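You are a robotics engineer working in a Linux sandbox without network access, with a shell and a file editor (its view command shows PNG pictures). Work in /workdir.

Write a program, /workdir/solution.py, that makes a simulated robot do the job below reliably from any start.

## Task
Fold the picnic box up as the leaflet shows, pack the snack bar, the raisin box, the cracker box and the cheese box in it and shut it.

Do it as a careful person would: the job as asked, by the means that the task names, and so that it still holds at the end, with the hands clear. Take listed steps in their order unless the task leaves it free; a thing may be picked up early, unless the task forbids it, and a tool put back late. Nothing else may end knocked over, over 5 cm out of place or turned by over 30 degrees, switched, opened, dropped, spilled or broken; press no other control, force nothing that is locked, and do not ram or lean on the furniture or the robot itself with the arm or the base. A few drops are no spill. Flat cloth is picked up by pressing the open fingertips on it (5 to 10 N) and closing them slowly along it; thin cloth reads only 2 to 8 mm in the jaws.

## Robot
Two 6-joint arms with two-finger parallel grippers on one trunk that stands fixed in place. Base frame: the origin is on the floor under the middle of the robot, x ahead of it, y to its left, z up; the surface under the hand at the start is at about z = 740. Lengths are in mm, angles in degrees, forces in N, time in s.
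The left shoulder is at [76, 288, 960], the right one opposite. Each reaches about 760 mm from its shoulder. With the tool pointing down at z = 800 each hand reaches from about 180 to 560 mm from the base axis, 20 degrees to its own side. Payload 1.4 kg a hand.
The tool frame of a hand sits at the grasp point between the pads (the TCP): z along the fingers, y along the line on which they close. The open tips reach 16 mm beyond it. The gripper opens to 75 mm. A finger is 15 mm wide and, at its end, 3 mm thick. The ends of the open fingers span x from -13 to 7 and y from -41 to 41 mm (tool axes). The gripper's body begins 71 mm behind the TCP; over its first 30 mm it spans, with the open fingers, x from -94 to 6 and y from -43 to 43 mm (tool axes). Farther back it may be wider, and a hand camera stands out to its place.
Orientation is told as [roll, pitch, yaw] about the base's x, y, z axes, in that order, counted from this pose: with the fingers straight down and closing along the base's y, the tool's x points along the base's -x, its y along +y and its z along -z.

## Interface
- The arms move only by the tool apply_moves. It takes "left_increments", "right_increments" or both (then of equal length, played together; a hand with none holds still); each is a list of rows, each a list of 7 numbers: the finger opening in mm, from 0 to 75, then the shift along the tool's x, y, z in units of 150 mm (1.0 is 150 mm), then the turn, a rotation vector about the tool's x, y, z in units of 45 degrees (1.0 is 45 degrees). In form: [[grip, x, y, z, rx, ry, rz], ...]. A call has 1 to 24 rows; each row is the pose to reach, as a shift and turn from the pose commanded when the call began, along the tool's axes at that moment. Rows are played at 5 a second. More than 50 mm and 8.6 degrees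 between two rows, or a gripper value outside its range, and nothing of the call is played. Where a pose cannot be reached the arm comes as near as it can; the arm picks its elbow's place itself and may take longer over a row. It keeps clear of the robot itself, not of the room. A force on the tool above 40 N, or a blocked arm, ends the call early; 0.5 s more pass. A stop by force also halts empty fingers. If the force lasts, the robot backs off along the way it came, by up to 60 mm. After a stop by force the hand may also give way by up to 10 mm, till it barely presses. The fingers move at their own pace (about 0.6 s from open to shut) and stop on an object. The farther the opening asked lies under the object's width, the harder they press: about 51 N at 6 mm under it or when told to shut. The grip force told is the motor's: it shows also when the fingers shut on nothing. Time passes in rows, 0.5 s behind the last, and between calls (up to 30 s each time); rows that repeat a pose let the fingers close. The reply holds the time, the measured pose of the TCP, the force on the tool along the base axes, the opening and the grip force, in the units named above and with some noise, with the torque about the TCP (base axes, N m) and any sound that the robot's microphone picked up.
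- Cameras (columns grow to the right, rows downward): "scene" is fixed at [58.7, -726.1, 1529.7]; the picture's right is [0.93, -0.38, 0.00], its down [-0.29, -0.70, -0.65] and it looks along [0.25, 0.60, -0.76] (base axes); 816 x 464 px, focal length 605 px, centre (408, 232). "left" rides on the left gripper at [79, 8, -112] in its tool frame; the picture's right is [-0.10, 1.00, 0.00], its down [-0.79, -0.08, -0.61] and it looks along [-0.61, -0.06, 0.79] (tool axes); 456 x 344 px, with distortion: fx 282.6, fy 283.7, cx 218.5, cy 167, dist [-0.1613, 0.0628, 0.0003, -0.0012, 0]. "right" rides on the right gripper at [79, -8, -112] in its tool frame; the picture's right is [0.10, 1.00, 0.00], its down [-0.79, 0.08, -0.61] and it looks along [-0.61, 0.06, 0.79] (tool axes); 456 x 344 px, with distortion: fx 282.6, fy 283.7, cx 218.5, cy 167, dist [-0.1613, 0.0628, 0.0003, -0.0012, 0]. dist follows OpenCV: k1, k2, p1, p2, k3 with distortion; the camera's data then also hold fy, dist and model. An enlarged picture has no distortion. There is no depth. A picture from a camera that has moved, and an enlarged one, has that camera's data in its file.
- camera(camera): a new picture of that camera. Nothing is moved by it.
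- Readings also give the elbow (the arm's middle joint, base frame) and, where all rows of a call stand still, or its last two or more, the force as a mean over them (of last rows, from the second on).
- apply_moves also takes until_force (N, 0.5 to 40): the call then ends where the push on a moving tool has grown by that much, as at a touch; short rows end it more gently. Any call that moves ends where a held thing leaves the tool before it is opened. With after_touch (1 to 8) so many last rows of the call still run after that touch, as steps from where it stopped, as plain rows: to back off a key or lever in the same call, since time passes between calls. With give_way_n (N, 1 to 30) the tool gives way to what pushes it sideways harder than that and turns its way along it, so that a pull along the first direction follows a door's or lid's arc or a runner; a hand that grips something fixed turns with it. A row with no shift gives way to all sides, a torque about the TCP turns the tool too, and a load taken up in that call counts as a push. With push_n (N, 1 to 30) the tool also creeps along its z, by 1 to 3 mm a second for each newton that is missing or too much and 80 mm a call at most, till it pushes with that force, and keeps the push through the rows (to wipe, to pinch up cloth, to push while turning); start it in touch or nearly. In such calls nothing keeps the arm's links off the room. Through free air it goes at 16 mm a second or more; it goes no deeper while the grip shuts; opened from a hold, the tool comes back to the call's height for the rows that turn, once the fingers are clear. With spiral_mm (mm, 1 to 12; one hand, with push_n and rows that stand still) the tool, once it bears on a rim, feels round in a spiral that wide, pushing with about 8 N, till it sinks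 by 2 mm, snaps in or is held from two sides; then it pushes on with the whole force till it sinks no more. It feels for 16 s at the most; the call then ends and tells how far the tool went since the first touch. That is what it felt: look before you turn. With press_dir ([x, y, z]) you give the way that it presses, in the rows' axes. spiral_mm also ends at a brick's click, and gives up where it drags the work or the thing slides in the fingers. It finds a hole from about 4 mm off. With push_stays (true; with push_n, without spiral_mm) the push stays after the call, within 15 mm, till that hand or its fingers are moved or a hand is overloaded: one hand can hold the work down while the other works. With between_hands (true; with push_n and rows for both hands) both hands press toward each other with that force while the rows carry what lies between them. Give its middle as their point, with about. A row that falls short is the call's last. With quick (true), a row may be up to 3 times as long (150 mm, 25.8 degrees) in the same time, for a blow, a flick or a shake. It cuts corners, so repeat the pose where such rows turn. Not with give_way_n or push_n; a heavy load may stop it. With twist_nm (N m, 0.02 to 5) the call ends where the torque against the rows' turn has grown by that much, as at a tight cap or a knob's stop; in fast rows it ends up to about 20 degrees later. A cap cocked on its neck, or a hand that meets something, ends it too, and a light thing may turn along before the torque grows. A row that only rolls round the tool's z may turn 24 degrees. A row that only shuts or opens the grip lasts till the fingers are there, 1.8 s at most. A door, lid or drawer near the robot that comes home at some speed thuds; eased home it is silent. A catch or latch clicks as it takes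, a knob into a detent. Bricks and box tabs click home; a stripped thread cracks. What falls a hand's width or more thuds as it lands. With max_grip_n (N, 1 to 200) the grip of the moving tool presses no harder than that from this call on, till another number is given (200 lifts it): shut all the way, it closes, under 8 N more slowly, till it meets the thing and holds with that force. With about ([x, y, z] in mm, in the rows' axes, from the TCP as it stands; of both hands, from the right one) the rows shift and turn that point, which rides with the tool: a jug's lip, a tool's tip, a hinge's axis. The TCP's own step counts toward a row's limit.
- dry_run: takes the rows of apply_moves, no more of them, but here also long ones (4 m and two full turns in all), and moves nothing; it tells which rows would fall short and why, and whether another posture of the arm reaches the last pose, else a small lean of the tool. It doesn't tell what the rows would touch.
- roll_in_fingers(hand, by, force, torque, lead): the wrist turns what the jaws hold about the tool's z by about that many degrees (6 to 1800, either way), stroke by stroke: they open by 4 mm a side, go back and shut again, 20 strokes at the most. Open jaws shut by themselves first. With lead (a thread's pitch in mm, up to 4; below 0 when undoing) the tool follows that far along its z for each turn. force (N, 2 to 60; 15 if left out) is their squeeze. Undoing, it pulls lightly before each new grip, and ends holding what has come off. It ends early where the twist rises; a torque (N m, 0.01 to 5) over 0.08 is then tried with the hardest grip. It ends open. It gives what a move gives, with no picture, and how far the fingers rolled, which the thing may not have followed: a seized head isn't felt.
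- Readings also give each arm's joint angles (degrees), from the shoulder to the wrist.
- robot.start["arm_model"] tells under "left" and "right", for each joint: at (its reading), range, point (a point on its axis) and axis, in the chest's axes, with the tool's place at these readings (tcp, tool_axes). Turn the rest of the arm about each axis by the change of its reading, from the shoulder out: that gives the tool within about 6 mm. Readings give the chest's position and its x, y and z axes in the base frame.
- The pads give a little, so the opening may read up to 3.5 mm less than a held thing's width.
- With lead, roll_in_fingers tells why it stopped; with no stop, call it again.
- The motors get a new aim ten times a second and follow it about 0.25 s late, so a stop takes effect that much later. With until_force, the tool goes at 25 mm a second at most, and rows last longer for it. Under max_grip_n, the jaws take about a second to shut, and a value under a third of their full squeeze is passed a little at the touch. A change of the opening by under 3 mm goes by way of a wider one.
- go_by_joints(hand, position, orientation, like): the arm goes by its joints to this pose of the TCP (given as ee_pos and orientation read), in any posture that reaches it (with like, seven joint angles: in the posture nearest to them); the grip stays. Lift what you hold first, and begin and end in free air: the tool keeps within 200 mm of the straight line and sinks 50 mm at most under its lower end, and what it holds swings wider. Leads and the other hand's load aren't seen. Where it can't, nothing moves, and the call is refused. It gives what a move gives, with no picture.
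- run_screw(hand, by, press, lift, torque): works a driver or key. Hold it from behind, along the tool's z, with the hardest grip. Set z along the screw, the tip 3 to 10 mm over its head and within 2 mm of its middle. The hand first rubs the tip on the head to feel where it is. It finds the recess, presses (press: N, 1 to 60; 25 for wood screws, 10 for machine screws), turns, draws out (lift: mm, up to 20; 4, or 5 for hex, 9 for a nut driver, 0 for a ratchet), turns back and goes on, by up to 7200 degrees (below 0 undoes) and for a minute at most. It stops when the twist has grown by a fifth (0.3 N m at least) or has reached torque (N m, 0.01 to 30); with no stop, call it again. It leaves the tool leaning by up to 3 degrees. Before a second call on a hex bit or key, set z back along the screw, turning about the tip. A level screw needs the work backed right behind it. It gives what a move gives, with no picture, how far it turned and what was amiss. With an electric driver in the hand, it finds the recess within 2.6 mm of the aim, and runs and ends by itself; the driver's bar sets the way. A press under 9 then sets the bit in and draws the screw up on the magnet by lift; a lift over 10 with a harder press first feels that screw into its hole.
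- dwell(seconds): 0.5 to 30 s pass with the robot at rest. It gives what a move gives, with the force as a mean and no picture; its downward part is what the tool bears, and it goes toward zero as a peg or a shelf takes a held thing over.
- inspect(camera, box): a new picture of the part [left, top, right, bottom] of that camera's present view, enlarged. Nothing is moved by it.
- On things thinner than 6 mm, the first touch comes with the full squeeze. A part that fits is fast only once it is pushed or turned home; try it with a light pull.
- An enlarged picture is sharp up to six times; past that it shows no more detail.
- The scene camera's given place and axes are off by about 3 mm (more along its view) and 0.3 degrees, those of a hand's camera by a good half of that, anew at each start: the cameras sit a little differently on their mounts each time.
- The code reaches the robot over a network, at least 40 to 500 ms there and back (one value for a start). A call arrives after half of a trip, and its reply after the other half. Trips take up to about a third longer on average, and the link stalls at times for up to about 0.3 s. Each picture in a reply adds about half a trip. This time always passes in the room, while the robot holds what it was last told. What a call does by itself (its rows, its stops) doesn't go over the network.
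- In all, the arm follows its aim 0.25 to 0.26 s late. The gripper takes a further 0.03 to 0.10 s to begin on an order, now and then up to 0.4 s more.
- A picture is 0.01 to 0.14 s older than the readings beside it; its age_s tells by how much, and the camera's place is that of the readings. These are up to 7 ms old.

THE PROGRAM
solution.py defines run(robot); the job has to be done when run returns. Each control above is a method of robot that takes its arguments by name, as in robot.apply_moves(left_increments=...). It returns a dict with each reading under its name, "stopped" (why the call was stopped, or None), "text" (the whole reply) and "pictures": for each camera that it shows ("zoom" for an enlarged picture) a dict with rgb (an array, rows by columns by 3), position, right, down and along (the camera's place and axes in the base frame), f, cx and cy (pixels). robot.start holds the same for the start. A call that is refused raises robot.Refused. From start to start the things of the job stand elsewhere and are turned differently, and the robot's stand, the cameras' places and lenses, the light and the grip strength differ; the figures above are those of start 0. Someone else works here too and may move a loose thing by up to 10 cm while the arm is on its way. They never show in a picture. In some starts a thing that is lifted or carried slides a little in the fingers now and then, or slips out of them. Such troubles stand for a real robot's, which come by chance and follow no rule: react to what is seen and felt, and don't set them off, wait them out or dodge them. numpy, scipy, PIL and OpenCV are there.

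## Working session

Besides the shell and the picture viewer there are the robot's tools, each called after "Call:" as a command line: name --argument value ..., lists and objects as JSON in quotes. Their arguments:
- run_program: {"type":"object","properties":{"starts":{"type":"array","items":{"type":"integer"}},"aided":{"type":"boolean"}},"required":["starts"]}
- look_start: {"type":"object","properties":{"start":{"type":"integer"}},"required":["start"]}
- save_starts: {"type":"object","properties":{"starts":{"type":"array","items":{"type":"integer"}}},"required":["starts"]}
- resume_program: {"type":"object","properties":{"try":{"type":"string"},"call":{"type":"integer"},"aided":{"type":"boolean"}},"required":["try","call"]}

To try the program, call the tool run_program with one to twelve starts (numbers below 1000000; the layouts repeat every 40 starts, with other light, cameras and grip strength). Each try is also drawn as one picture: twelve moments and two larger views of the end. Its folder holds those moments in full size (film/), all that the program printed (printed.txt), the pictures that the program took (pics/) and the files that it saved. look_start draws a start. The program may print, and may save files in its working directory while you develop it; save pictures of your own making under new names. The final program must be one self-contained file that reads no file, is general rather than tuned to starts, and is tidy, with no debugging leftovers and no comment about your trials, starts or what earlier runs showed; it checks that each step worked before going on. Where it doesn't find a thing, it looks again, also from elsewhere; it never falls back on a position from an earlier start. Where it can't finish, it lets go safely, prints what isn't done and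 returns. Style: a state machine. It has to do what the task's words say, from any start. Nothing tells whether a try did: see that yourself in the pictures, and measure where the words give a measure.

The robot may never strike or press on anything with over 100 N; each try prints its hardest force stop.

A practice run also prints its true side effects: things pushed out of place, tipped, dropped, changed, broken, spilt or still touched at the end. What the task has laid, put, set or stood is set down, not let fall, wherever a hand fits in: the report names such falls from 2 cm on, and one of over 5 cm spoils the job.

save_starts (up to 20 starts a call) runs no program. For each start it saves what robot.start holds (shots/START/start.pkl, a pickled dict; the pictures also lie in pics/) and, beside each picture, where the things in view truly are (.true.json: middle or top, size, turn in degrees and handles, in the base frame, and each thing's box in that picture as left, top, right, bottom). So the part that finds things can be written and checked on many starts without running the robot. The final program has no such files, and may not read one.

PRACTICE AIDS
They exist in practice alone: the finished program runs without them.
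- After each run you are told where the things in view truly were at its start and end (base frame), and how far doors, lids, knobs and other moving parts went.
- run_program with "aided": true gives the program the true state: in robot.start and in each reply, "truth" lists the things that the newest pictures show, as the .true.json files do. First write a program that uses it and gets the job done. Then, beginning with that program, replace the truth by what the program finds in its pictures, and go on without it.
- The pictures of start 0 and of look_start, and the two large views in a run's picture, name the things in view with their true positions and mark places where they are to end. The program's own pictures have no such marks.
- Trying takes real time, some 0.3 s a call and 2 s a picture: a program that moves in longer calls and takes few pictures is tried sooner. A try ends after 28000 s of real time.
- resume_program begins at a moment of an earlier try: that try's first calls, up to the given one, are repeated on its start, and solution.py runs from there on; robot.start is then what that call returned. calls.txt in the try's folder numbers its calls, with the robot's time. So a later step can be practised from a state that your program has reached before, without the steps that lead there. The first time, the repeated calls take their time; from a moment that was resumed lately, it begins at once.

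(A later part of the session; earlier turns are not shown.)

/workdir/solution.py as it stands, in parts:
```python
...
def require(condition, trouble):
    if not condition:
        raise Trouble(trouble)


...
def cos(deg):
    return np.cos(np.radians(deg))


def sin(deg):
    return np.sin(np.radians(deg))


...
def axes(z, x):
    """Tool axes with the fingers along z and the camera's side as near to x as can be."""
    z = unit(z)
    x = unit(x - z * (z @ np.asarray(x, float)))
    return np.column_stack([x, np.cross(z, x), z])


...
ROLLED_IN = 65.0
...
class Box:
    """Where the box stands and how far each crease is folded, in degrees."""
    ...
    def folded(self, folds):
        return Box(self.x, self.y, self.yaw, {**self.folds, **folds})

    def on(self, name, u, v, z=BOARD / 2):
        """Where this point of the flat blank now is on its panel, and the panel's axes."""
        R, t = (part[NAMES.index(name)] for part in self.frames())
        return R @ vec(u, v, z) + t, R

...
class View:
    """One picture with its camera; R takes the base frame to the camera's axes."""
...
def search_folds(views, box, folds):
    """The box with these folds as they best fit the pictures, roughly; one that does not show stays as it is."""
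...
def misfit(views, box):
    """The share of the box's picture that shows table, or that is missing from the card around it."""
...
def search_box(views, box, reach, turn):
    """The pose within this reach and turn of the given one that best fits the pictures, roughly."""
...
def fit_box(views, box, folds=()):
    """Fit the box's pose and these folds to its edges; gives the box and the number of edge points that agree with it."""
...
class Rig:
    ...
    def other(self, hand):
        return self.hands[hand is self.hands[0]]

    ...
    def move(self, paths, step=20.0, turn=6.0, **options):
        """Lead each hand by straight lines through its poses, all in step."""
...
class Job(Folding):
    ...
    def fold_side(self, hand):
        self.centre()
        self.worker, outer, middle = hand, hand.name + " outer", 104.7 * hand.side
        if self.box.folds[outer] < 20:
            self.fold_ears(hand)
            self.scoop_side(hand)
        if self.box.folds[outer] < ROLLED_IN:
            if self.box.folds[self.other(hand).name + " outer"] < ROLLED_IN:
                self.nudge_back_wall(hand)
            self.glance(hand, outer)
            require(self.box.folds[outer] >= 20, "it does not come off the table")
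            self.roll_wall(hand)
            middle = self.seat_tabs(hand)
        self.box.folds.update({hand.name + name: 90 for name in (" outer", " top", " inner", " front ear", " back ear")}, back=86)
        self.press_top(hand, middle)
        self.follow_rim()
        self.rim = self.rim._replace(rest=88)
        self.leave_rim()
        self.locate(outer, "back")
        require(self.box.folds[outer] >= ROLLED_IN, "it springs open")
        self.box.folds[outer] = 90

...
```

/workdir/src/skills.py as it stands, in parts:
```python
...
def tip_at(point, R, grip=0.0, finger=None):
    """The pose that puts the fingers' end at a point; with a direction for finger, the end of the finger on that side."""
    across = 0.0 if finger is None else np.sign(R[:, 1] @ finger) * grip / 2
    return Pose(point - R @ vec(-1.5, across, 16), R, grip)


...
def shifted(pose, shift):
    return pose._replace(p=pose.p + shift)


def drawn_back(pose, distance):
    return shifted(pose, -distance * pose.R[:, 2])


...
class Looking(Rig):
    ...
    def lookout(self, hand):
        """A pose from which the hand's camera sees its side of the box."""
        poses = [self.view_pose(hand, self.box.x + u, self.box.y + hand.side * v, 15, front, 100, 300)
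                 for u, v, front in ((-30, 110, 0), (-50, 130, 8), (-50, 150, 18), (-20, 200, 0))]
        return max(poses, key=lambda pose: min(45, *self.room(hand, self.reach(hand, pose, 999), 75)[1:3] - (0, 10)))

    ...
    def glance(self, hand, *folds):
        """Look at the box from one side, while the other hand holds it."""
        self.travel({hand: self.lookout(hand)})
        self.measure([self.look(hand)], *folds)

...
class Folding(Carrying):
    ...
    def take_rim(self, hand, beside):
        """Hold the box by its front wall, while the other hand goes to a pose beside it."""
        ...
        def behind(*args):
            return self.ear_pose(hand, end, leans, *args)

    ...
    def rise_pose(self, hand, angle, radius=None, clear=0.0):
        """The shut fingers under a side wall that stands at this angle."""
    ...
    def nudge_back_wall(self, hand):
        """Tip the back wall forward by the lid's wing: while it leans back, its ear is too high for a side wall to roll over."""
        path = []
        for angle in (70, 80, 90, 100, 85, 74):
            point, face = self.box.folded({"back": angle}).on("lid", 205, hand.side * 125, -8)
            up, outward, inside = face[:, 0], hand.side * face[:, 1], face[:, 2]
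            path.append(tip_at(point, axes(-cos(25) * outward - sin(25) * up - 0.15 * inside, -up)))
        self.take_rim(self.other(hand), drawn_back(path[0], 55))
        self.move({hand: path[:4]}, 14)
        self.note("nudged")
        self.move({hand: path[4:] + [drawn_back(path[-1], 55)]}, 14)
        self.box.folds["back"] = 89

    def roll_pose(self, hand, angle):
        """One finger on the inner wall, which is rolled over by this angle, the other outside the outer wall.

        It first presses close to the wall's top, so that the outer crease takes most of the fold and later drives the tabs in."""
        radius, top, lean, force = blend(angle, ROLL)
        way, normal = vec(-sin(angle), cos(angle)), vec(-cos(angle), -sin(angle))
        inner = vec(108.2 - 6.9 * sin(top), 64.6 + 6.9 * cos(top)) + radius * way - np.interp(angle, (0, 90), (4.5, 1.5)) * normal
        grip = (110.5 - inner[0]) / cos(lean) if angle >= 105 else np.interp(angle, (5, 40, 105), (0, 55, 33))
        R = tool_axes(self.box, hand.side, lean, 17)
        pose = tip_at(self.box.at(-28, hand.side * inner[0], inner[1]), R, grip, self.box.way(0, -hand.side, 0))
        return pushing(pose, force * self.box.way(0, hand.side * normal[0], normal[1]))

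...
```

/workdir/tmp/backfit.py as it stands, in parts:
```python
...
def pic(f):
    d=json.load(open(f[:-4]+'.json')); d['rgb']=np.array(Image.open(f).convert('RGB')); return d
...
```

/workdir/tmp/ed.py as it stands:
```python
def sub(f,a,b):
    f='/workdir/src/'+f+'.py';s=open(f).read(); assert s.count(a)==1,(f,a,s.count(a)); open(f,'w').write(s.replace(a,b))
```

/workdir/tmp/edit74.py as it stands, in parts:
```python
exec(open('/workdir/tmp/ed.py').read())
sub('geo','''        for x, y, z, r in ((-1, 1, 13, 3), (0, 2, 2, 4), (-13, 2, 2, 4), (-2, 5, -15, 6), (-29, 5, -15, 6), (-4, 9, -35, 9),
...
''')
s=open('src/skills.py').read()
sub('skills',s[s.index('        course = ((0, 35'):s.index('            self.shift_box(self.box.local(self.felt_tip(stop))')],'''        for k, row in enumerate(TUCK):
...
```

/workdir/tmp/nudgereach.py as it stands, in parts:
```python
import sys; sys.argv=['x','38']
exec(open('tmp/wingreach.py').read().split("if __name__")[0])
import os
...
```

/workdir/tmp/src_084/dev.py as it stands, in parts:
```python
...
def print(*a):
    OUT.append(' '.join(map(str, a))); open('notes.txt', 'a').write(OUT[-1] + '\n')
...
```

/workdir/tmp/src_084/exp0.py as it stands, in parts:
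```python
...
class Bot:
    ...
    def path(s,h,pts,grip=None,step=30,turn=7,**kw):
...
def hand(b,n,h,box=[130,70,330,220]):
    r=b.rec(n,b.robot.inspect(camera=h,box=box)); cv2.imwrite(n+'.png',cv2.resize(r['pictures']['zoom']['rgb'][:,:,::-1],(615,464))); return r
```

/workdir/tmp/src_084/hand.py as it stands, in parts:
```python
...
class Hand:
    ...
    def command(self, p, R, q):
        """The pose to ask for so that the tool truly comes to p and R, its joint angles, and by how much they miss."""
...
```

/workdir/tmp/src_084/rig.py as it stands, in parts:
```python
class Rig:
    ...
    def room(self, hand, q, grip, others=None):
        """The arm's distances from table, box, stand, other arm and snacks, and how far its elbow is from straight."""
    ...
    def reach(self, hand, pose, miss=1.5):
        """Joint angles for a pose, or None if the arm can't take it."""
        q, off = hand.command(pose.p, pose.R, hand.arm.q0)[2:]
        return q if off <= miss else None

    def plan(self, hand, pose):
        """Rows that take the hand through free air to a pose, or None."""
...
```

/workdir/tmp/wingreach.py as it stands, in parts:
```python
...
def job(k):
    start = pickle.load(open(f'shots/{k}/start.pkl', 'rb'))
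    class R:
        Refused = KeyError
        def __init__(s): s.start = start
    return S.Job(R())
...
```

```bash
cd /workdir; python3 - <<'E'
exec(open('tmp/ed.py').read())
s=open('src/skills.py').read()
i=s.index('        path = []\n        for angle in (70, 80, 90, 100, 85, 74):'); j=s.index('    def roll_pose')
print(s[i:j])
sub('skills', s[i:j], '''        def behind(angle, clear=0.0):
            point, face = self.box.folded({"back": angle}).on("lid", 205, hand.side * 125, -8)
            up, outward, inside = face[:, 0], hand.side * face[:, 1], face[:, 2]
            away, lean = cos(25) * outward + sin(25) * up, np.interp(angle, (54, 66, 90), (0.6, 0.42, 0.15))
            return tip_at(point + clear * away, axes(-away - lean * inside, -up))

        start = np.clip(self.box.folds["back"] - 10, 54, 66)
        self.take_rim(self.other(hand), behind(start, 55))
        self.move({hand: [behind(angle) for angle in (start, 72, 80, 90, 100)]}, 14)
        self.move({hand: [behind(90), behind(80), behind(80, 55)]}, 14)
        self.box.folds["back"] = 89

''')
sub('job','''            if self.box.folds[self.other(hand).name + " outer"] < ROLLED_IN:
                self.nudge_back_wall(hand)
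            self.glance(hand, outer)
''','''            if self.box.folds[self.other(hand).name + " outer"] < ROLLED_IN:
                self.nudge_back_wall(hand)
                self.glance(hand, outer, "back")
                require(self.box.folds["back"] > 84, "the back wall leans back")
            else:
                self.glance(hand, outer)
''')
E
python3 mk.py final; python3 tmp/lint.py; grep -n "def room" -A32 solution.py; grep -n "^def search_folds" -A22 solution.py; grep -n "    def reach" -A16 solution.py; grep -n "    def travel" -A45 solution.py
cat > tmp/backfit2.py <<'E'
exec(open('/workdir/tmp/backfit.py').read().split('def one')[0])
def one(a):
    f, bent = a
    v=S.View(pic(f)); F={n:S.EAR_IN for n in S.NAMES if 'ear' in n}; F.update(front=85, back=89); F['right outer']=43
    if bent: F.update({'right outer':52,'right top':25,'right inner':70})
    b=S.search_box([v], S.Box(411,0,0,F), 60, 18)
    names=['right outer','back']
    b=S.search_folds([v], S.fit_box([v], b)[0], names); b,n=S.fit_box([v], b, names)
    return f[-23:], round(b.x), round(b.y), round(b.yaw), [round(float(b.folds[k]),1) for k in names], n, round(S.misfit([v],b),3)
if __name__=='__main__':
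    J=[]
    for d in sorted(glob.glob('/workdir/runs/08[145]_start*')):
        fs=sorted(glob.glob(d+'/pics/*.png')); hs=['right' in os.path.basename(f) for f in fs]; ns=[int(os.path.basename(f)[:3]) for f in fs]
        for i in range(len(fs)-3):
            if ns[i]>180 and not hs[i] and hs[i+1] and hs[i+2] and hs[i+3]:
                J+= [(fs[i+3],0)]; break
    J+=[('/workdir/runs/085_start5078/pics/%d_right.png'%k,1) for k in (270,306,340,373)]
    with Pool(2) as p:
        for r in p.map(one,J): print(*r)
E
OMP_NUM_THREADS=1 timeout 100 python3 tmp/backfit2.py
```

```text
        path = []
        for angle in (70, 80, 90, 100, 85, 74):
            point, face = self.box.folded({"back": angle}).on("lid", 205, hand.side * 125, -8)
            up, outward, inside = face[:, 0], hand.side * face[:, 1], face[:, 2]
            path.append(tip_at(point, axes(-cos(25) * outward - sin(25) * up - 0.15 * inside, -up)))
        self.take_rim(self.other(hand), drawn_back(path[0], 55))
        self.move({hand: path[:4]}, 14)
        self.note("nudged")
        self.move({hand: path[4:] + [drawn_back(path[-1], 55)]}, 14)
        self.box.folds["back"] = 89


2072 lines; over 120/130/140/150: 66 9 0 0
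[]
930:    def room(self, hand, q, grip, others=None):
931-        """The arm's distances from table, box, stand, other arm and snacks, and how far its elbow is from straight."""
932-        balls = hand.balls(q, grip)
933-        out = np.r_[np.full(5, 500.0), q[2] - hand.arm.lo[2]]
934-        out[0] = (balls[:, 2] - balls[:, 3]).min() - TABLE
935-        out[2] = stand_gap(balls[4:])
936-        out[3] = gap(balls, self.other(hand).balls() if others is None else others)
937-        if self.box is not None:
938-            out[1] = card_gaps(balls[6:], self.box).min()
939-        if self.snacks:
940-            out[4] = gap(balls, np.vstack([snack.balls() for snack in self.snacks.values()]))
941-        return out
942-
943-    def reach(self, hand, pose, miss=1.5):
944-        """Joint angles for a pose, or None if the arm can't take it."""
945-        q, off = hand.command(pose.p, pose.R, hand.arm.q0)[2:]
946-        return q if off <= miss else None
947-
948-    def plan(self, hand, pose):
949-        """Rows that take the hand through free air to a pose, or None."""
950-        here, start = hand.pose(), (hand.q, hand.grip)
951-        goal = (hand.command(pose.p, pose.R, hand.arm.q0)[2], pose.grip)
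952-        others = self.other(hand).balls()
953-        least = np.minimum(self.MARGINS, np.minimum(self.room(hand, *start, others), self.room(hand, *goal, others)) - 2)
954-
955-        def aside(a, shift):
956-            return hand.command(a.p + shift, a.R, hand.arm.q0)[2], a.grip
957-
958-        def free(a, b):
959-            n = int(np.abs(b[0] - a[0]).max() / 2.5) + 2
960-            shares = sorted(np.arange(1, n + 1) / n, key=lambda k: abs(k - 0.5))
961-            return all((self.room(hand, a[0] + (b[0] - a[0]) * k, a[1] + (b[1] - a[1]) * k, others) >= least).all() for k in shares)
962-
424:def search_folds(views, box, folds):
425-    """The box with these folds as they best fit the pictures, roughly; one that does not show stays as it is."""
426-    for name in folds:
427-        angles = box.folds[name] + np.arange(-160, 120, 5.0)
428-        angles = [*angles[(angles > -36) & (angles < 56)], EAR_IN] if "ear" in name else angles[(angles > -6) & (angles < 104)]
429-        scores = [sum(agreement(v, box.folded({name: a})) for v in views) - 2.5 * abs(a - box.folds[name]) for a in angles]
430-        box = box.folded({name: angles[np.argmax(scores)]})
431-    return box
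432-
433-
434-def misfit(views, box):
435-    """The share of the box's picture that shows table, or that is missing from the card around it."""
436-    wrong, right = 0, 1
437-    for view in views:
438-        mask, blur = box_mask(view, box), np.ones((7, 7), np.uint8)
439-        around = cv2.dilate(mask, blur, iterations=5) - cv2.dilate(mask, blur, iterations=2)
440-        wrong += (view.table * cv2.erode(mask, blur)).sum() + (view.card * around).sum()
441-        right += (view.card * mask).sum()
442-    return wrong / right
443-
444-
445-def search_box(views, box, reach, turn):
446-    """The pose within this reach and turn of the given one that best fits the pictures, roughly."""
943:    def reach(self, hand, pose, miss=1.5):
944-        """Joint angles for a pose, or None if the arm can't take it."""
945-        q, off = hand.command(pose.p, pose.R, hand.arm.q0)[2:]
946-        return q if off <= miss else None
947-
948-    def plan(self, hand, pose):
949-        """Rows that take the hand through free air to a pose, or None."""
950-        here, start = hand.pose(), (hand.q, hand.grip)
951-        goal = (hand.command(pose.p, pose.R, hand.arm.q0)[2], pose.grip)
952-        others = self.other(hand).balls()
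953-        least = np.minimum(self.MARGINS, np.minimum(self.room(hand, *start, others), self.room(hand, *goal, others)) - 2)
954-
955-        def aside(a, shift):
956-            return hand.command(a.p + shift, a.R, hand.arm.q0)[2], a.grip
957-
958-        def free(a, b):
959-            n = int(np.abs(b[0] - a[0]).max() / 2.5) + 2
976:    def travel(self, goals, **options):
977-        """Take hands through free air to their poses: together if they keep clear of each other, else in turn."""
978-        plans = {hand: self.plan(hand, pose) for hand, pose in goals.items()}
979-        if len(plans) == 2:
980-            (a, rows_a), (b, rows_b) = plans.items()
981-            if not (rows_a and rows_b) or any(
982-                    gap(a.balls(*rows_a[min(i, len(rows_a) - 1)]), b.balls(*rows_b[min(i, len(rows_b) - 1)])) < self.MARGINS[3]
983-                    for i in range(max(len(rows_a), len(rows_b)))):
984-                for hand in sorted(goals, key=lambda h: -gap(h.balls(self.reach(h, goals[h], 50)), self.other(h).balls())):
985-                    self.travel({hand: goals[hand]}, **options)
986-                return
987-        require(all(plans.values()), "there is no free way for the %s hand" % next(iter(plans)).name)
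988-        self.play(plans, **options)
989-
990-    def look(self, hand, true=True):
991-        """A picture of a hand's camera, or of the scene camera for None."""
992-        name = hand.name if hand else "scene"
993-        picture = self.robot.camera(camera=name)["pictures"][name]
994-        if hand is None:
995-            view = View(picture)
996-            if true:
997-                view.R, view.p = view.R @ expm(np.radians(self.scene_error[3:])).T, view.p + self.scene_error[:3]
998-            return view
999-        view = View(picture, hand.cast)
1000-        if true:
1001-            view.R, view.p = hand.camera(hand.reading_of(view))
1002-        return view
1003-
1004-
1005-Rim = namedtuple("Rim", "hand v rest")
1006-Stroke = namedtuple("Stroke", "start crease leans")
1007-
1008-# Sweeping an ear of the front wall (-1) or back wall (1): from and to which angle, and how the wrist leans at each angle.
1009-EAR_STROKES = {
1010-    -1: [Stroke(-8, 144, ((0, 25, 0, 145), (40, 25, 3, 180), (90, 25, 12, 180)))],
1011-    1: [Stroke(-26, 70, ((0, 60, 25, 180),)), Stroke(20, 150, ((0, 55, 28, 88), (60, 50, 26, 84), (150, 47, 28, 75)))],
1012-}
1013-
1014-# Rolling a side wall: its angle, the finger's distance from the crease, the top crease's share, the wrist's lean, the force.
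1015-ROLL = ((0, 42, 0, 45, 2.5), (30, 34, 27, 45, 4), (60, 24, 54, 45, 6), (90, 16, 82, 42, 9), (112, 16, 98, 36, 10),
1016-        (126, 31, 98, 22, 6), (140, 45, 98, 8, 3), (155, 52, 95, 2, 1), (166, 52, 82, 0, 0), (180, 52, 72, 0, 0))
1017-
1018-# Tucking in: the step, the angles of lid and flap, the finger's distance from the crease, its force on and along the flap.
1019-TUCK = ((0, 35, 51, 40, 0, 0), (1, 47, 60, 40, 1.5, 0), (2, 54, 75, 38, 3.5, -0.6), (3, 56, 92, 37, 5, 0),
1020-        (4, 58, 104, 38, 5, 1.5), (5, 60, 110, 39, 5, 2), (6, 65, 110, 39, 5, 2.5), (7, 71, 104, 38, 4, 2.5))
1021-
5032/pics/242_right.png 400 14 4 [39.7, 91.7] 141 0.001
5033/pics/263_right.png 413 4 -3 [39.4, 90.6] 145 0.035
5034/pics/236_right.png 407 4 -2 [39.5, 90.9] 105 0.013
5035/pics/237_right.png 403 9 1 [37.9, 91.2] 111 0.08
5036/pics/238_right.png 399 14 0 [38.4, 88.5] 128 0.049
5037/pics/229_right.png 419 44 3 [37.2, 89.9] 74 0.144
5038/pics/241_right.png 394 -5 3 [40.3, 91.2] 115 0.013
5039/pics/235_right.png 408 0 0 [40.0, 91.9] 115 0.0
5040/pics/241_right.png 411 14 3 [40.4, 91.0] 142 0.155
5041/pics/244_right.png 393 1 3 [39.9, 90.9] 114 0.008
5042/pics/242_right.png 412 16 7 [39.8, 92.8] 110 0.025
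5043/pics/237_right.png 395 14 9 [37.2, 91.2] 120 0.008
5044/pics/261_right.png 411 10 3 [39.3, 92.3] 109 0.004
5045/pics/232_right.png 406 8 4 [39.5, 91.5] 115 0.0
5046/pics/248_right.png 393 18 10 [40.3, 92.8] 112 0.002
5047/pics/227_right.png 402 2 4 [39.6, 92.0] 115 0.0
5048/pics/236_right.png 410 -1 -1 [39.0, 90.7] 118 0.003
5049/pics/237_right.png 405 6 5 [40.3, 91.9] 118 0.0
5050/pics/238_right.png 407 12 -3 [38.4, 88.1] 121 0.196
5051/pics/236_right.png 403 4 2 [40.3, 91.9] 116 0.008
5052/pics/238_right.png 409 4 0 [38.2, 91.8] 154 0.003
5053/pics/247_right.png 405 -1 2 [40.9, 91.4] 120 0.0
5054/pics/235_right.png 415 13 3 [39.2, 90.6] 96 0.051
5055/pics/236_right.png 403 6 0 [39.2, 91.2] 157 0.005
5072/pics/249_right.png 410 -1 4 [41.8, 92.3] 110 0.003
5073/pics/240_right.png 395 1 -2 [36.8, 90.0] 154 0.049
5074/pics/238_right.png 411 0 -2 [39.8, 91.3] 113 0.014
5075/pics/261_right.png 403 9 2 [39.9, 91.9] 93 0.072
5076/pics/237_right.png 393 14 2 [39.1, 88.5] 119 0.04
5077/pics/232_right.png 409 35 0 [36.8, 91.5] 79 0.156
5078/pics/244_right.png 410 0 4 [39.8, 68.5] 98 0.004
5079/pics/237_right.png 413 -2 1 [39.7, 92.1] 115 0.001
5080/pics/248_right.png 402 10 4 [40.2, 93.1] 107 0.009
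5081/pics/239_right.png 401 2 3 [41.1, 91.4] 109 0.003
5082/pics/261_right.png 394 8 6 [40.5, 92.6] 112 0.047
5083/pics/239_right.png 396 12 9 [40.6, 92.7] 109 0.0
5078/pics/270_right.png 401 0 4 [47.4, 83.1] 81 0.022
5078/pics/306_right.png 408 -1 2 [48.4, 97.3] 56 0.002
5078/pics/340_right.png 402 -3 1 [48.2, 98.4] 57 0.001
5078/pics/373_right.png 398 0 3 [47.7, 94.6] 62 0.014
```

```bash
cd /workdir; cat > tmp/nudgeroom.py <<'E'
import sys; sys.argv=['x','38']
exec(open('tmp/wingreach.py').read().split("if __name__")[0])
j=job(37); h=j.hands[1]; j.snacks={}
F={n:S.EAR_IN for n in S.NAMES if 'ear' in n}; F.update(front=85,back=80); F['right outer']=43
def old(a,c=0):
    point,face=j.box.folded({'back':a}).on('lid',205,-125,-8); up,o,ins=face[:,0],-face[:,1],face[:,2]
    return S.drawn_back(S.tip_at(point,S.axes(-S.cos(25)*o-S.sin(25)*up-0.15*ins,-up)),c)
def new(a,c=0):
    point,face=j.box.folded({'back':a}).on('lid',205,-125,-8); up,o,ins=face[:,0],-face[:,1],face[:,2]
    away=S.cos(25)*o+S.sin(25)*up
    return S.tip_at(point+c*away,S.axes(-away-np.interp(a,(54,66,90),(0.6,0.42,0.15))*ins,-up))
def show(p,back):
    b=j.box; j.box=b.folded({'back':back}); q,m=h.command(p.p,p.R,h.arm.q0)[2:]; r=j.room(h,q,0); j.box=b
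    return 'tab%d box%d st%d el%d m%d J5=%d'%(r[0],r[1],r[2],r[5],m,q[4]-h.arm.lo[4] if 0 else q[4])
print(j.MARGINS, h.arm.lo, h.arm.hi)
for pose in ((410,-1,5),(415,10,3),(393,18,10),(403,0,-3)):
    j.box=S.Box(*pose,F); print(pose)
    print('  old',' | '.join(show(old(*a),b) for a,b in (((70,55),80),((70,),80),((74,55),89))))
    print('  new',' | '.join(show(new(*a),b) for a,b in (((66,55),80),((66,),80),((80,55),89))))
    print('  rty',' | '.join(show(new(*a),b) for a,b in (((58,55),68),((58,),68),((54,55),62))))
j.box=S.Box(410,-1,5,F)
for start in (S.shifted(j.rise_pose(h,42,145,15),0*S.EZ), j.lookout(h)):
  for goal in (old(70,55), new(66,55), new(58,55)):
    h.q=j.reach(h,start,99); h.grip=start.grip
    try: r=j.plan(h,goal); print(None if r is None else len(r),end=' ')
    except Exception as e: print(repr(e))
E
timeout 60 python3 tmp/nudgeroom.py
```

```text
[18. 14. 45. 60. 14. 10.] [-146.  -86.    4.  -86.    4. -116.] [171. 116. 173.  86. 176. 116.]
(410, -1, 5)
  old tab123 box37 st210 el26 m3 J5=26 | tab99 box19 st208 el31 m0 J5=26 | tab125 box48 st217 el33 m0 J5=26
  new tab129 box53 st234 el49 m0 J5=31 | tab108 box18 st243 el64 m0 J5=33 | tab128 box43 st255 el68 m0 J5=26
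  rty tab130 box41 st217 el35 m0 J5=35 | tab111 box2 st231 el54 m0 J5=37 | tab130 box36 st201 el21 m0 J5=37
(415, 10, 3)
  old tab123 box36 st209 el26 m0 J5=26 | tab99 box20 st218 el41 m0 J5=26 | tab125 box49 st227 el42 m0 J5=26
  new tab129 box53 st240 el55 m0 J5=32 | tab108 box18 st246 el67 m0 J5=34 | tab128 box43 st261 el74 m0 J5=27
  rty tab131 box42 st225 el43 m0 J5=36 | tab111 box2 st235 el57 m0 J5=38 | tab131 box36 st214 el33 m0 J5=38
(393, 18, 10)
  old tab123 box37 st206 el23 m5 J5=26 | tab99 box19 st191 el16 m0 J5=26 | tab125 box49 st214 el30 m2 J5=26
  new tab129 box53 st225 el41 m0 J5=31 | tab108 box18 st236 el58 m0 J5=32 | tab128 box43 st249 el62 m0 J5=26
  rty tab130 box41 st201 el19 m0 J5=35 | tab111 box2 st223 el47 m0 J5=36 | tab129 box36 st189 el9 m1 J5=37
(403, 0, -3)
  old tab122 box37 st245 el60 m0 J5=26 | tab98 box20 st248 el69 m0 J5=26 | tab125 box50 st256 el70 m0 J5=26
  new tab129 box53 st262 el77 m0 J5=33 | tab107 box18 st264 el86 m0 J5=36 | tab127 box43 st278 el92 m0 J5=28
  rty tab130 box42 st252 el69 m0 J5=37 | tab110 box2 st255 el78 m0 J5=40 | tab130 box37 st246 el63 m0 J5=39
11 9 8 10 10 10 
```

```bash
cd /workdir; cp solution.py tmp/final_086.py; cp -r src tmp/src_086; diff tmp/final_084.py solution.py
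```

```text
1571,1572c1571
<         path = []
<         for angle in (70, 80, 90, 100, 85, 74):
---
>         def behind(angle, clear=0.0):
1575,1578c1574,1580
<             path.append(tip_at(point, axes(-cos(25) * outward - sin(25) * up - 0.15 * inside, -up)))
<         self.take_rim(self.other(hand), drawn_back(path[0], 55))
<         self.move({hand: path[:4]}, 14)
<         self.move({hand: path[4:] + [drawn_back(path[-1], 55)]}, 14)
---
>             away, lean = cos(25) * outward + sin(25) * up, np.interp(angle, (54, 66, 90), (0.6, 0.42, 0.15))
>             return tip_at(point + clear * away, axes(-away - lean * inside, -up))
> 
>         start = np.clip(self.box.folds["back"] - 10, 54, 66)
>         self.take_rim(self.other(hand), behind(start, 55))
>         self.move({hand: [behind(angle) for angle in (start, 72, 80, 90, 100)]}, 14)
>         self.move({hand: [behind(90), behind(80), behind(80, 55)]}, 14)
1964c1966,1969
<             self.glance(hand, outer)
---
>                 self.glance(hand, outer, "back")
>                 require(self.box.folds["back"] > 84, "the back wall leans back")
>             else:
>                 self.glance(hand, outer)
```

Call:
run_program --starts '[5078,5056,5057,5058,5059,5060,5061,5062,5063,5064,5065]'

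```text
start 5078: the program ran to its end; ended at 895 s after 377 calls; force stops 0; side effects: none; picture: runs/086_start5078/film.png
truly, at the start (base frame, mm): picnic box middle [323.0, 104.0, 741.0], turned -74.0 degrees; snack bar middle [231.0, 449.0, 750.0], turned 83.0 degrees; picnic box inside top [327.0, 105.0, 743.0], turned -74.0 degrees; raisin box middle [438.0, 345.0, 768.0], turned 67.0 degrees; cracker box middle [450.0, -213.0, 768.0], turned -121.0 degrees; cheese box middle [412.0, -284.0, 765.0], turned 162.0 degrees; picnic box left outer wall middle [286.0, 239.0, 741.0], turned to 0.0 degrees (shut 90.0, open 0.0); picnic box left wall top middle [276.0, 273.0, 741.0], turned to 0.0 degrees (shut 90.0, open 0.0); picnic box left back ear middle [380.0, 260.0, 741.0], turned to 0.0 degrees (shut 90.0, open 0.0); picnic box left inner wall middle [267.0, 306.0, 741.0], turned to 0.0 degrees (shut 90.0, open 0.0); picnic box left front ear middle [194.0, 208.0, 741.0], turned to -0.0 degrees (shut 90.0, open 0.0); picnic box back wall middle [418.0, 131.0, 741.0], turned to -0.0 degrees (shut 90.0, open 0.0); picnic box left lid wing middle [480.0, 273.0, 741.0], turned to 0.0 degrees (shut 90.0, open 0.0); picnic box front wall middle [229.0, 78.0, 741.0], turned to 0.0 degrees (shut 90.0, open 0.0); picnic box lid middle [511.0, 156.0, 741.0], turned to -0.0 degrees (shut 90.0, open 0.0); picnic box right outer wall middle [361.0, -31.0, 741.0], turned to 0.0 degrees (shut 90.0, open 0.0)
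truly, at the end (base frame, mm): picnic box left wall top middle [426.0, 119.0, 804.0], turned to 92.6 degrees (shut 90.0, open 0.0); picnic box left outer wall middle [425.0, 122.0, 773.0], turned to 89.6 degrees (shut 90.0, open 0.0); picnic box left inner wall middle [426.0, 115.0, 773.0], turned to 86.8 degrees (shut 90.0, open 0.0); picnic box left lid wing middle [426.0, 109.0, 779.0], turned to 93.1 degrees (shut 90.0, open 0.0); picnic box right front ear middle [401.0, -93.0, 774.0], turned to 89.6 degrees (shut 90.0, open 0.0); picnic box right wall top middle [439.0, -91.0, 804.0], turned to 92.3 degrees (shut 90.0, open 0.0); picnic box right outer wall middle [439.0, -94.0, 773.0], turned to 89.6 degrees (shut 90.0, open 0.0); picnic box right inner wall middle [439.0, -87.0, 773.0], turned to 87.0 degrees (shut 90.0, open 0.0); picnic box right lid wing middle [438.0, -82.0, 779.0], turned to 92.5 degrees (shut 90.0, open 0.0)
truly, parts that move: picnic box left outer wall turns from 90 (shut) to 0 (open) degrees: 0 at the start, -0.1 to 90.4 on the way, 89.6 at the end; picnic box left wall top turns from 90 (shut) to 0 (open) degrees: 0 at the start, 0 to 96.8 on the way, 92.6 at the end; picnic box left back ear turns from 90 (shut) to 0 (open) degrees: 0 at the start, -39.4 to 153.8 on the way, 89.6 at the end; picnic box left inner wall turns from 90 (shut) to 0 (open) degrees: 0 at the start, -0.1 to 110.4 on the way, 86.8 at the end; picnic box left front ear turns from 90 (shut) to 0 (open) degrees: -0 at the start, -0 to 158.1 on the way, 89.6 at the end; picnic box back wall turns from 90 (shut) to 0 (open) degrees: -0 at the start, -0 to 151.8 on the way, 91.2 at the end; picnic box left lid wing turns from 90 (shut) to 0 (open) degrees: 0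 at the start, 0 to 161.9 on the way, 93.1 at the end; picnic box front wall turns from 90 (shut) to 0 (open) degrees: 0 at the start, 0 to 127 on the way, 86.3 at the end
The box is folded, packed and shut.

start 5056: the program ran to its end; ended at 782 s after 401 calls; force stops 0; side effects: none; picture: runs/086_start5056/film.png
truly, at the start (base frame, mm): picnic box middle [441.0, -29.0, 741.0], turned -83.0 degrees; snack bar middle [507.0, 279.0, 750.0], turned -23.0 degrees; picnic box inside top [445.0, -28.0, 743.0], turned -83.0 degrees; raisin box middle [566.0, 200.0, 768.0], turned 122.0 degrees; cracker box middle [572.0, -292.0, 768.0], turned 125.0 degrees; cheese box middle [366.0, -306.0, 765.0], turned 180.0 degrees; picnic box right front ear middle [362.0, -175.0, 741.0], turned to -0.0 degrees (shut 90.0, open 0.0); picnic box right wall top middle [463.0, -202.0, 741.0], turned to 0.0 degrees (shut 90.0, open 0.0); picnic box right outer wall middle [459.0, -168.0, 741.0], turned to 0.0 degrees (shut 90.0, open 0.0); picnic box right inner wall middle [467.0, -236.0, 741.0], turned to 0.0 degrees (shut 90.0, open 0.0); picnic box front wall middle [344.0, -41.0, 741.0], turned to 0.0 degrees (shut 90.0, open 0.0); picnic box right back ear middle [554.0, -151.0, 741.0], turned to 0.0 degrees (shut 90.0, open 0.0); picnic box back wall middle [539.0, -17.0, 741.0], turned to -0.0 degrees (shut 90.0, open 0.0); picnic box left front ear middle [329.0, 93.0, 741.0], turned to -0.0 degrees (shut 90.0, open 0.0); picnic box right lid wing middle [651.0, -124.0, 741.0], turned to 0.0 degrees (shut 90.0, open 0.0); picnic box left outer wall middle [424.0, 110.0, 741.0], turned to 0.0 degrees (shut 90.0, open 0.0)
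truly, at the end (base frame, mm): picnic box middle [415.0, 1.0, 741.0], turned -87.0 degrees; picnic box left wall top middle [410.0, 106.0, 804.0], turned to 92.3 degrees (shut 90.0, open 0.0); picnic box right wall top middle [420.0, -104.0, 805.0], turned to 87.0 degrees (shut 90.0, open 0.0); picnic box left outer wall middle [410.0, 110.0, 773.0], turned to 89.6 degrees (shut 90.0, open 0.0); picnic box right outer wall middle [420.0, -107.0, 773.0], turned to 89.6 degrees (shut 90.0, open 0.0); picnic box right inner wall middle [420.0, -100.0, 774.0], turned to 92.3 degrees (shut 90.0, open 0.0); picnic box left lid wing middle [410.0, 99.0, 779.0], turned to 89.0 degrees (shut 90.0, open 0.0); picnic box right lid wing middle [419.0, -96.0, 779.0], turned to 89.5 degrees (shut 90.0, open 0.0)
truly, parts that move: picnic box right front ear turns from 90 (shut) to 0 (open) degrees: -0 at the start, -22.1 to 154.7 on the way, 89.6 at the end; picnic box right wall top turns from 90 (shut) to 0 (open) degrees: 0 at the start, 0 to 98.3 on the way, 87 at the end; picnic box right outer wall turns from 90 (shut) to 0 (open) degrees: 0 at the start, -0.1 to 90.4 on the way, 89.6 at the end; picnic box right inner wall turns from 90 (shut) to 0 (open) degrees: 0 at the start, -0.2 to 108.4 on the way, 92.3 at the end; picnic box front wall turns from 90 (shut) to 0 (open) degrees: 0 at the start, 0 to 127.2 on the way, 87.1 at the end; picnic box right back ear turns from 90 (shut) to 0 (open) degrees: 0 at the start, -41 to 149.8 on the way, 89.6 at the end; picnic box back wall turns from 90 (shut) to 0 (open) degrees: -0 at the start, -0 to 151.2 on the way, 91.2 at the end; picnic box left front ear turns from 90 (shut) to 0 (open) degrees: -0 at the start, -0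 to 156 on the way, 89.6 at the end
The box is folded, packed and shut.

start 5057: the program ran to its end; ended at 812 s after 367 calls; force stops 0; side effects: none; picture: runs/086_start5057/film.png
truly, at the start (base frame, mm): picnic box middle [337.0, -74.0, 741.0], turned -115.0 degrees; snack bar middle [432.0, 254.0, 750.0], turned 62.0 degrees; picnic box inside top [341.0, -75.0, 743.0], turned -115.0 degrees; raisin box middle [571.0, 125.0, 768.0], turned 44.0 degrees; cracker box middle [531.0, -368.0, 768.0], turned 110.0 degrees; cheese box middle [363.0, -401.0, 765.0], turned 133.0 degrees; picnic box right outer wall middle [278.0, -201.0, 741.0], turned to 0.0 degrees (shut 90.0, open 0.0); picnic box right wall top middle [264.0, -232.0, 741.0], turned to 0.0 degrees (shut 90.0, open 0.0); picnic box right front ear middle [193.0, -155.0, 741.0], turned to -0.0 degrees (shut 90.0, open 0.0); picnic box right inner wall middle [249.0, -263.0, 741.0], turned to 0.0 degrees (shut 90.0, open 0.0); picnic box right back ear middle [368.0, -237.0, 741.0], turned to 0.0 degrees (shut 90.0, open 0.0); picnic box front wall middle [248.0, -33.0, 741.0], turned to 0.0 degrees (shut 90.0, open 0.0); picnic box back wall middle [426.0, -115.0, 741.0], turned to -0.0 degrees (shut 90.0, open 0.0); picnic box right lid wing middle [464.0, -265.0, 741.0], turned to 0.0 degrees (shut 90.0, open 0.0); picnic box lid middle [514.0, -155.0, 741.0], turned to -0.0 degrees (shut 90.0, open 0.0); picnic box left outer wall middle [396.0, 54.0, 741.0], turned to 0.0 degrees (shut 90.0, open 0.0)
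truly, at the end (base frame, mm): picnic box middle [404.0, 4.0, 741.0], turned -90.0 degrees; picnic box left wall top middle [404.0, 109.0, 804.0], turned to 92.8 degrees (shut 90.0, open 0.0); picnic box left front ear middle [365.0, 109.0, 774.0], turned to 89.6 degrees (shut 90.0, open 0.0); picnic box left outer wall middle [404.0, 112.0, 773.0], turned to 89.6 degrees (shut 90.0, open 0.0); picnic box right wall top middle [404.0, -101.0, 804.0], turned to 91.7 degrees (shut 90.0, open 0.0); picnic box right front ear middle [365.0, -101.0, 774.0], turned to 89.5 degrees (shut 90.0, open 0.0); picnic box right outer wall middle [404.0, -105.0, 773.0], turned to 89.6 degrees (shut 90.0, open 0.0); picnic box left lid wing middle [403.0, 101.0, 779.0], turned to 90.7 degrees (shut 90.0, open 0.0); picnic box right inner wall middle [404.0, -97.0, 773.0], turned to 87.7 degrees (shut 90.0, open 0.0); picnic box right lid wing middle [403.0, -93.0, 779.0], turned to 91.0 degrees (shut 90.0, open 0.0)
truly, parts that move: picnic box right outer wall turns from 90 (shut) to 0 (open) degrees: 0 at the start, -0.2 to 90.4 on the way, 89.6 at the end; picnic box right wall top turns from 90 (shut) to 0 (open) degrees: 0 at the start, 0 to 98.2 on the way, 91.7 at the end; picnic box right front ear turns from 90 (shut) to 0 (open) degrees: -0 at the start, -0 to 154.4 on the way, 89.5 at the end; picnic box right inner wall turns from 90 (shut) to 0 (open) degrees: 0 at the start, 0 to 109.1 on the way, 87.7 at the end; picnic box right back ear turns from 90 (shut) to 0 (open) degrees: 0 at the start, -38.4 to 147.1 on the way, 89.6 at the end; picnic box front wall turns from 90 (shut) to 0 (open) degrees: 0 at the start, 0 to 126 on the way, 85.5 at the end; picnic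 box back wall turns from 90 (shut) to 0 (open) degrees: -0 at the start, -0 to 150.9 on the way, 91.2 at the end; picnic box right lid wing turns from 90 (shut) to 0 (open) degrees: 0 at the start, 0 to 157.9 on the way, 91 at the end
The box is folded, packed and shut.

start 5058: the program ran to its end; ended at 783 s after 366 calls; force stops 0; side effects: none; picture: runs/086_start5058/film.png
truly, at the start (base frame, mm): picnic box middle [419.0, 0.0, 741.0], turned -98.0 degrees; snack bar middle [451.0, 364.0, 750.0], turned 50.0 degrees; picnic box inside top [423.0, 0.0, 743.0], turned -98.0 degrees; raisin box middle [295.0, 215.0, 768.0], turned 164.0 degrees; cracker box middle [252.0, -293.0, 768.0], turned 170.0 degrees; cheese box middle [387.0, -369.0, 765.0], turned 30.0 degrees; picnic box left front ear middle [342.0, 147.0, 741.0], turned to -0.0 degrees (shut 90.0, open 0.0); picnic box right wall top middle [396.0, -173.0, 741.0], turned to 0.0 degrees (shut 90.0, open 0.0); picnic box right inner wall middle [391.0, -207.0, 741.0], turned to 0.0 degrees (shut 90.0, open 0.0); picnic box right outer wall middle [400.0, -138.0, 741.0], turned to 0.0 degrees (shut 90.0, open 0.0); picnic box right front ear middle [305.0, -120.0, 741.0], turned to -0.0 degrees (shut 90.0, open 0.0); picnic box front wall middle [323.0, 14.0, 741.0], turned to 0.0 degrees (shut 90.0, open 0.0); picnic box left outer wall middle [438.0, 139.0, 741.0], turned to 0.0 degrees (shut 90.0, open 0.0); picnic box left wall top middle [443.0, 174.0, 741.0], turned to 0.0 degrees (shut 90.0, open 0.0); picnic box right back ear middle [497.0, -146.0, 741.0], turned to 0.0 degrees (shut 90.0, open 0.0); picnic box left inner wall middle [448.0, 208.0, 741.0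], turned to 0.0 degrees (shut 90.0, open 0.0)
truly, at the end (base frame, mm): picnic box middle [407.0, 2.0, 741.0], turned -92.0 degrees; picnic box left front ear middle [371.0, 108.0, 774.0], turned to 89.6 degrees (shut 90.0, open 0.0); picnic box left wall top middle [410.0, 107.0, 804.0], turned to 92.4 degrees (shut 90.0, open 0.0); picnic box right wall top middle [403.0, -103.0, 804.0], turned to 92.0 degrees (shut 90.0, open 0.0); picnic box left outer wall middle [410.0, 110.0, 773.0], turned to 89.6 degrees (shut 90.0, open 0.0); picnic box right front ear middle [365.0, -102.0, 774.0], turned to 89.6 degrees (shut 90.0, open 0.0); picnic box right outer wall middle [403.0, -107.0, 773.0], turned to 89.6 degrees (shut 90.0, open 0.0); picnic box left lid wing middle [410.0, 99.0, 779.0], turned to 90.2 degrees (shut 90.0, open 0.0); picnic box right inner wall middle [404.0, -100.0, 773.0], turned to 87.4 degrees (shut 90.0, open 0.0); picnic box right lid wing middle [403.0, -95.0, 779.0], turned to 89.9 degrees (shut 90.0, open 0.0)
truly, parts that move: picnic box left front ear turns from 90 (shut) to 0 (open) degrees: -0 at the start, -22.6 to 154.5 on the way, 89.6 at the end; picnic box right wall top turns from 90 (shut) to 0 (open) degrees: 0 at the start, 0 to 94.1 on the way, 92 at the end; picnic box right inner wall turns from 90 (shut) to 0 (open) degrees: 0 at the start, 0 to 108.9 on the way, 87.4 at the end; picnic box right outer wall turns from 90 (shut) to 0 (open) degrees: 0 at the start, -0.1 to 90.4 on the way, 89.6 at the end; picnic box right front ear turns from 90 (shut) to 0 (open) degrees: -0 at the start, -0 to 152 on the way, 89.6 at the end; picnic box front wall turns from 90 (shut) to 0 (open) degrees: 0 at the start,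 0 to 126.3 on the way, 85.7 at the end; picnic box left outer wall turns from 90 (shut) to 0 (open) degrees: 0 at the start, -0.2 to 90.4 on the way, 89.6 at the end; picnic box left wall top turns from 90 (shut) to 0 (open) degrees: 0 at the start, 0 to 98.3 on the way, 92.4 at the end
The box is folded, packed and shut.

start 5059: the program ran to its end; ended at 841 s after 404 calls; force stops 0; side effects: none; picture: runs/086_start5059/film.png
truly, at the start (base frame, mm): picnic box middle [330.0, 83.0, 741.0], turned -106.0 degrees; snack bar middle [499.0, 468.0, 750.0], turned 54.0 degrees; picnic box inside top [334.0, 82.0, 743.0], turned -106.0 degrees; raisin box middle [481.0, 379.0, 768.0], turned 10.0 degrees; cracker box middle [356.0, -305.0, 768.0], turned 102.0 degrees; cheese box middle [565.0, -156.0, 765.0], turned -35.0 degrees; picnic box left inner wall middle [387.0, 284.0, 741.0], turned to 0.0 degrees (shut 90.0, open 0.0); picnic box left wall top middle [378.0, 251.0, 741.0], turned to 0.0 degrees (shut 90.0, open 0.0); picnic box left outer wall middle [368.0, 218.0, 741.0], turned to 0.0 degrees (shut 90.0, open 0.0); picnic box left front ear middle [274.0, 240.0, 741.0], turned to -0.0 degrees (shut 90.0, open 0.0); picnic box left back ear middle [460.0, 186.0, 741.0], turned to 0.0 degrees (shut 90.0, open 0.0); picnic box front wall middle [236.0, 110.0, 741.0], turned to 0.0 degrees (shut 90.0, open 0.0); picnic box left lid wing middle [551.0, 145.0, 741.0], turned to 0.0 degrees (shut 90.0, open 0.0); picnic box back wall middle [424.0, 56.0, 741.0], turned to -0.0 degrees (shut 90.0, open 0.0); picnic box lid middle [517.0, 30.0, 741.0], turned to -0.0 degrees (shut 90.0, open 0.0); picnic box right inner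 wall middle [272.0, -118.0, 741.0], turned to 0.0 degrees (shut 90.0, open 0.0)
truly, at the end (base frame, mm): picnic box middle [405.0, 1.0, 741.0], turned -89.0 degrees; picnic box left wall top middle [403.0, 106.0, 804.0], turned to 92.7 degrees (shut 90.0, open 0.0); picnic box left front ear middle [364.0, 105.0, 774.0], turned to 89.5 degrees (shut 90.0, open 0.0); picnic box left outer wall middle [403.0, 110.0, 773.0], turned to 89.6 degrees (shut 90.0, open 0.0); picnic box right wall top middle [407.0, -104.0, 804.0], turned to 91.4 degrees (shut 90.0, open 0.0); picnic box right front ear middle [368.0, -105.0, 774.0], turned to 89.5 degrees (shut 90.0, open 0.0); picnic box left inner wall middle [403.0, 102.0, 773.0], turned to 86.6 degrees (shut 90.0, open 0.0); picnic box right outer wall middle [407.0, -107.0, 773.0], turned to 89.6 degrees (shut 90.0, open 0.0); picnic box left lid wing middle [402.0, 98.0, 779.0], turned to 90.7 degrees (shut 90.0, open 0.0); picnic box right inner wall middle [407.0, -100.0, 773.0], turned to 88.0 degrees (shut 90.0, open 0.0); picnic box right lid wing middle [406.0, -96.0, 779.0], turned to 89.4 degrees (shut 90.0, open 0.0)
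truly, parts that move: picnic box left inner wall turns from 90 (shut) to 0 (open) degrees: 0 at the start, -0.1 to 110.8 on the way, 86.6 at the end; picnic box left wall top turns from 90 (shut) to 0 (open) degrees: 0 at the start, 0 to 98.1 on the way, 92.7 at the end; picnic box left outer wall turns from 90 (shut) to 0 (open) degrees: 0 at the start, -0.1 to 90 on the way, 89.6 at the end; picnic box left front ear turns from 90 (shut) to 0 (open) degrees: -0 at the start, -22.8 to 154.7 on the way, 89.5 at the end; picnic box left back ear turns from 90 (shut) to 0 (open) degrees: 0 at the start, -42.5 to 151.4 on the way, 89.6 at the end; picnic box front wall turns from 90 (shut) to 0 (open) degrees: 0 at the start, 0 to 125.5 on the way, 85.4 at the end; picnic box left lid wing turns from 90 (shut) to 0 (open) degrees: 0 at the start, 0 to 157.6 on the way, 90.7 at the end; picnic box back wall turns from 90 (shut) to 0 (open) degrees: -0 at the start, -0 to 151.5 on the way, 91.2 at the end
Trying to move the snacks out of the way: the cheese box is not where it was.
Trying to pack the snacks: the snack bar is not well in the fingers.
The box is folded, packed and shut.

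start 5060: the program ran to its end; ended at 790 s after 367 calls; force stops 0; side effects: none; picture: runs/086_start5060/film.png
truly, at the start (base frame, mm): picnic box middle [372.0, 29.0, 741.0], turned -56.0 degrees; snack bar middle [376.0, 362.0, 750.0], turned 175.0 degrees; picnic box inside top [375.0, 31.0, 743.0], turned -56.0 degrees; raisin box middle [611.0, 321.0, 768.0], turned -100.0 degrees; cracker box middle [683.0, -227.0, 768.0], turned 97.0 degrees; cheese box middle [455.0, -287.0, 765.0], turned 101.0 degrees; picnic box left back ear middle [376.0, 195.0, 741.0], turned to 0.0 degrees (shut 90.0, open 0.0); picnic box left outer wall middle [293.0, 145.0, 741.0], turned to 0.0 degrees (shut 90.0, open 0.0); picnic box left wall top middle [274.0, 173.0, 741.0], turned to 0.0 degrees (shut 90.0, open 0.0); picnic box left inner wall middle [254.0, 202.0, 741.0], turned to 0.0 degrees (shut 90.0, open 0.0); picnic box right front ear middle [368.0, -137.0, 741.0], turned to -0.0 degrees (shut 90.0, open 0.0); picnic box front wall middle [291.0, -26.0, 741.0], turned to 0.0 degrees (shut 90.0, open 0.0); picnic box left lid wing middle [466.0, 239.0, 741.0], turned to 0.0 degrees (shut 90.0, open 0.0); picnic box back wall middle [453.0, 84.0, 741.0], turned to -0.0 degrees (shut 90.0, open 0.0); picnic box right outer wall middle [450.0, -87.0, 741.0], turned to 0.0 degrees (shut 90.0, open 0.0); picnic box left front ear middle [216.0, 86.0, 741.0], turned to -0.0 degrees (shut 90.0, open 0.0)
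truly, at the end (base frame, mm): picnic box middle [411.0, 3.0, 741.0], turned -86.0 degrees; picnic box left wall top middle [403.0, 108.0, 804.0], turned to 93.3 degrees (shut 90.0, open 0.0); picnic box left front ear middle [364.0, 105.0, 774.0], turned to 89.6 degrees (shut 90.0, open 0.0); picnic box left outer wall middle [403.0, 111.0, 773.0], turned to 89.6 degrees (shut 90.0, open 0.0); picnic box right front ear middle [381.0, -105.0, 774.0], turned to 89.6 degrees (shut 90.0, open 0.0); picnic box right wall top middle [419.0, -102.0, 804.0], turned to 92.4 degrees (shut 90.0, open 0.0); picnic box left lid wing middle [403.0, 99.0, 779.0], turned to 92.0 degrees (shut 90.0, open 0.0); picnic box right outer wall middle [420.0, -105.0, 773.0], turned to 89.6 degrees (shut 90.0, open 0.0); picnic box right inner wall middle [419.0, -98.0, 773.0], turned to 87.0 degrees (shut 90.0, open 0.0); picnic box right lid wing middle [418.0, -94.0, 779.0], turned to 90.0 degrees (shut 90.0, open 0.0)
truly, parts that move: picnic box left back ear turns from 90 (shut) to 0 (open) degrees: 0 at the start, -39.4 to 153.6 on the way, 89.6 at the end; picnic box left outer wall turns from 90 (shut) to 0 (open) degrees: 0 at the start, -0.1 to 90.1 on the way, 89.6 at the end; picnic box left wall top turns from 90 (shut) to 0 (open) degrees: 0 at the start, 0 to 98.2 on the way, 93.3 at the end; picnic box left inner wall turns from 90 (shut) to 0 (open) degrees: 0 at the start, 0 to 111 on the way, 86.1 at the end; picnic box right front ear turns from 90 (shut) to 0 (open) degrees: -0 at the start, -22.2 to 154.3 on the way, 89.6 at the end; picnic box front wall turns from 90 (shut) to 0 (open) degrees: 0 at the start, 0 to 125.7 on the way, 85.6 at the end; picnic box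 left lid wing turns from 90 (shut) to 0 (open) degrees: 0 at the start, 0 to 161 on the way, 92 at the end; picnic box back wall turns from 90 (shut) to 0 (open) degrees: -0 at the start, -0 to 151.8 on the way, 91.2 at the end
The box is folded, packed and shut.

start 5061: the program ran to its end; ended at 1074 s after 436 calls; force stops 1, the hardest at 40 N; side effects: none; picture: runs/086_start5061/film.png
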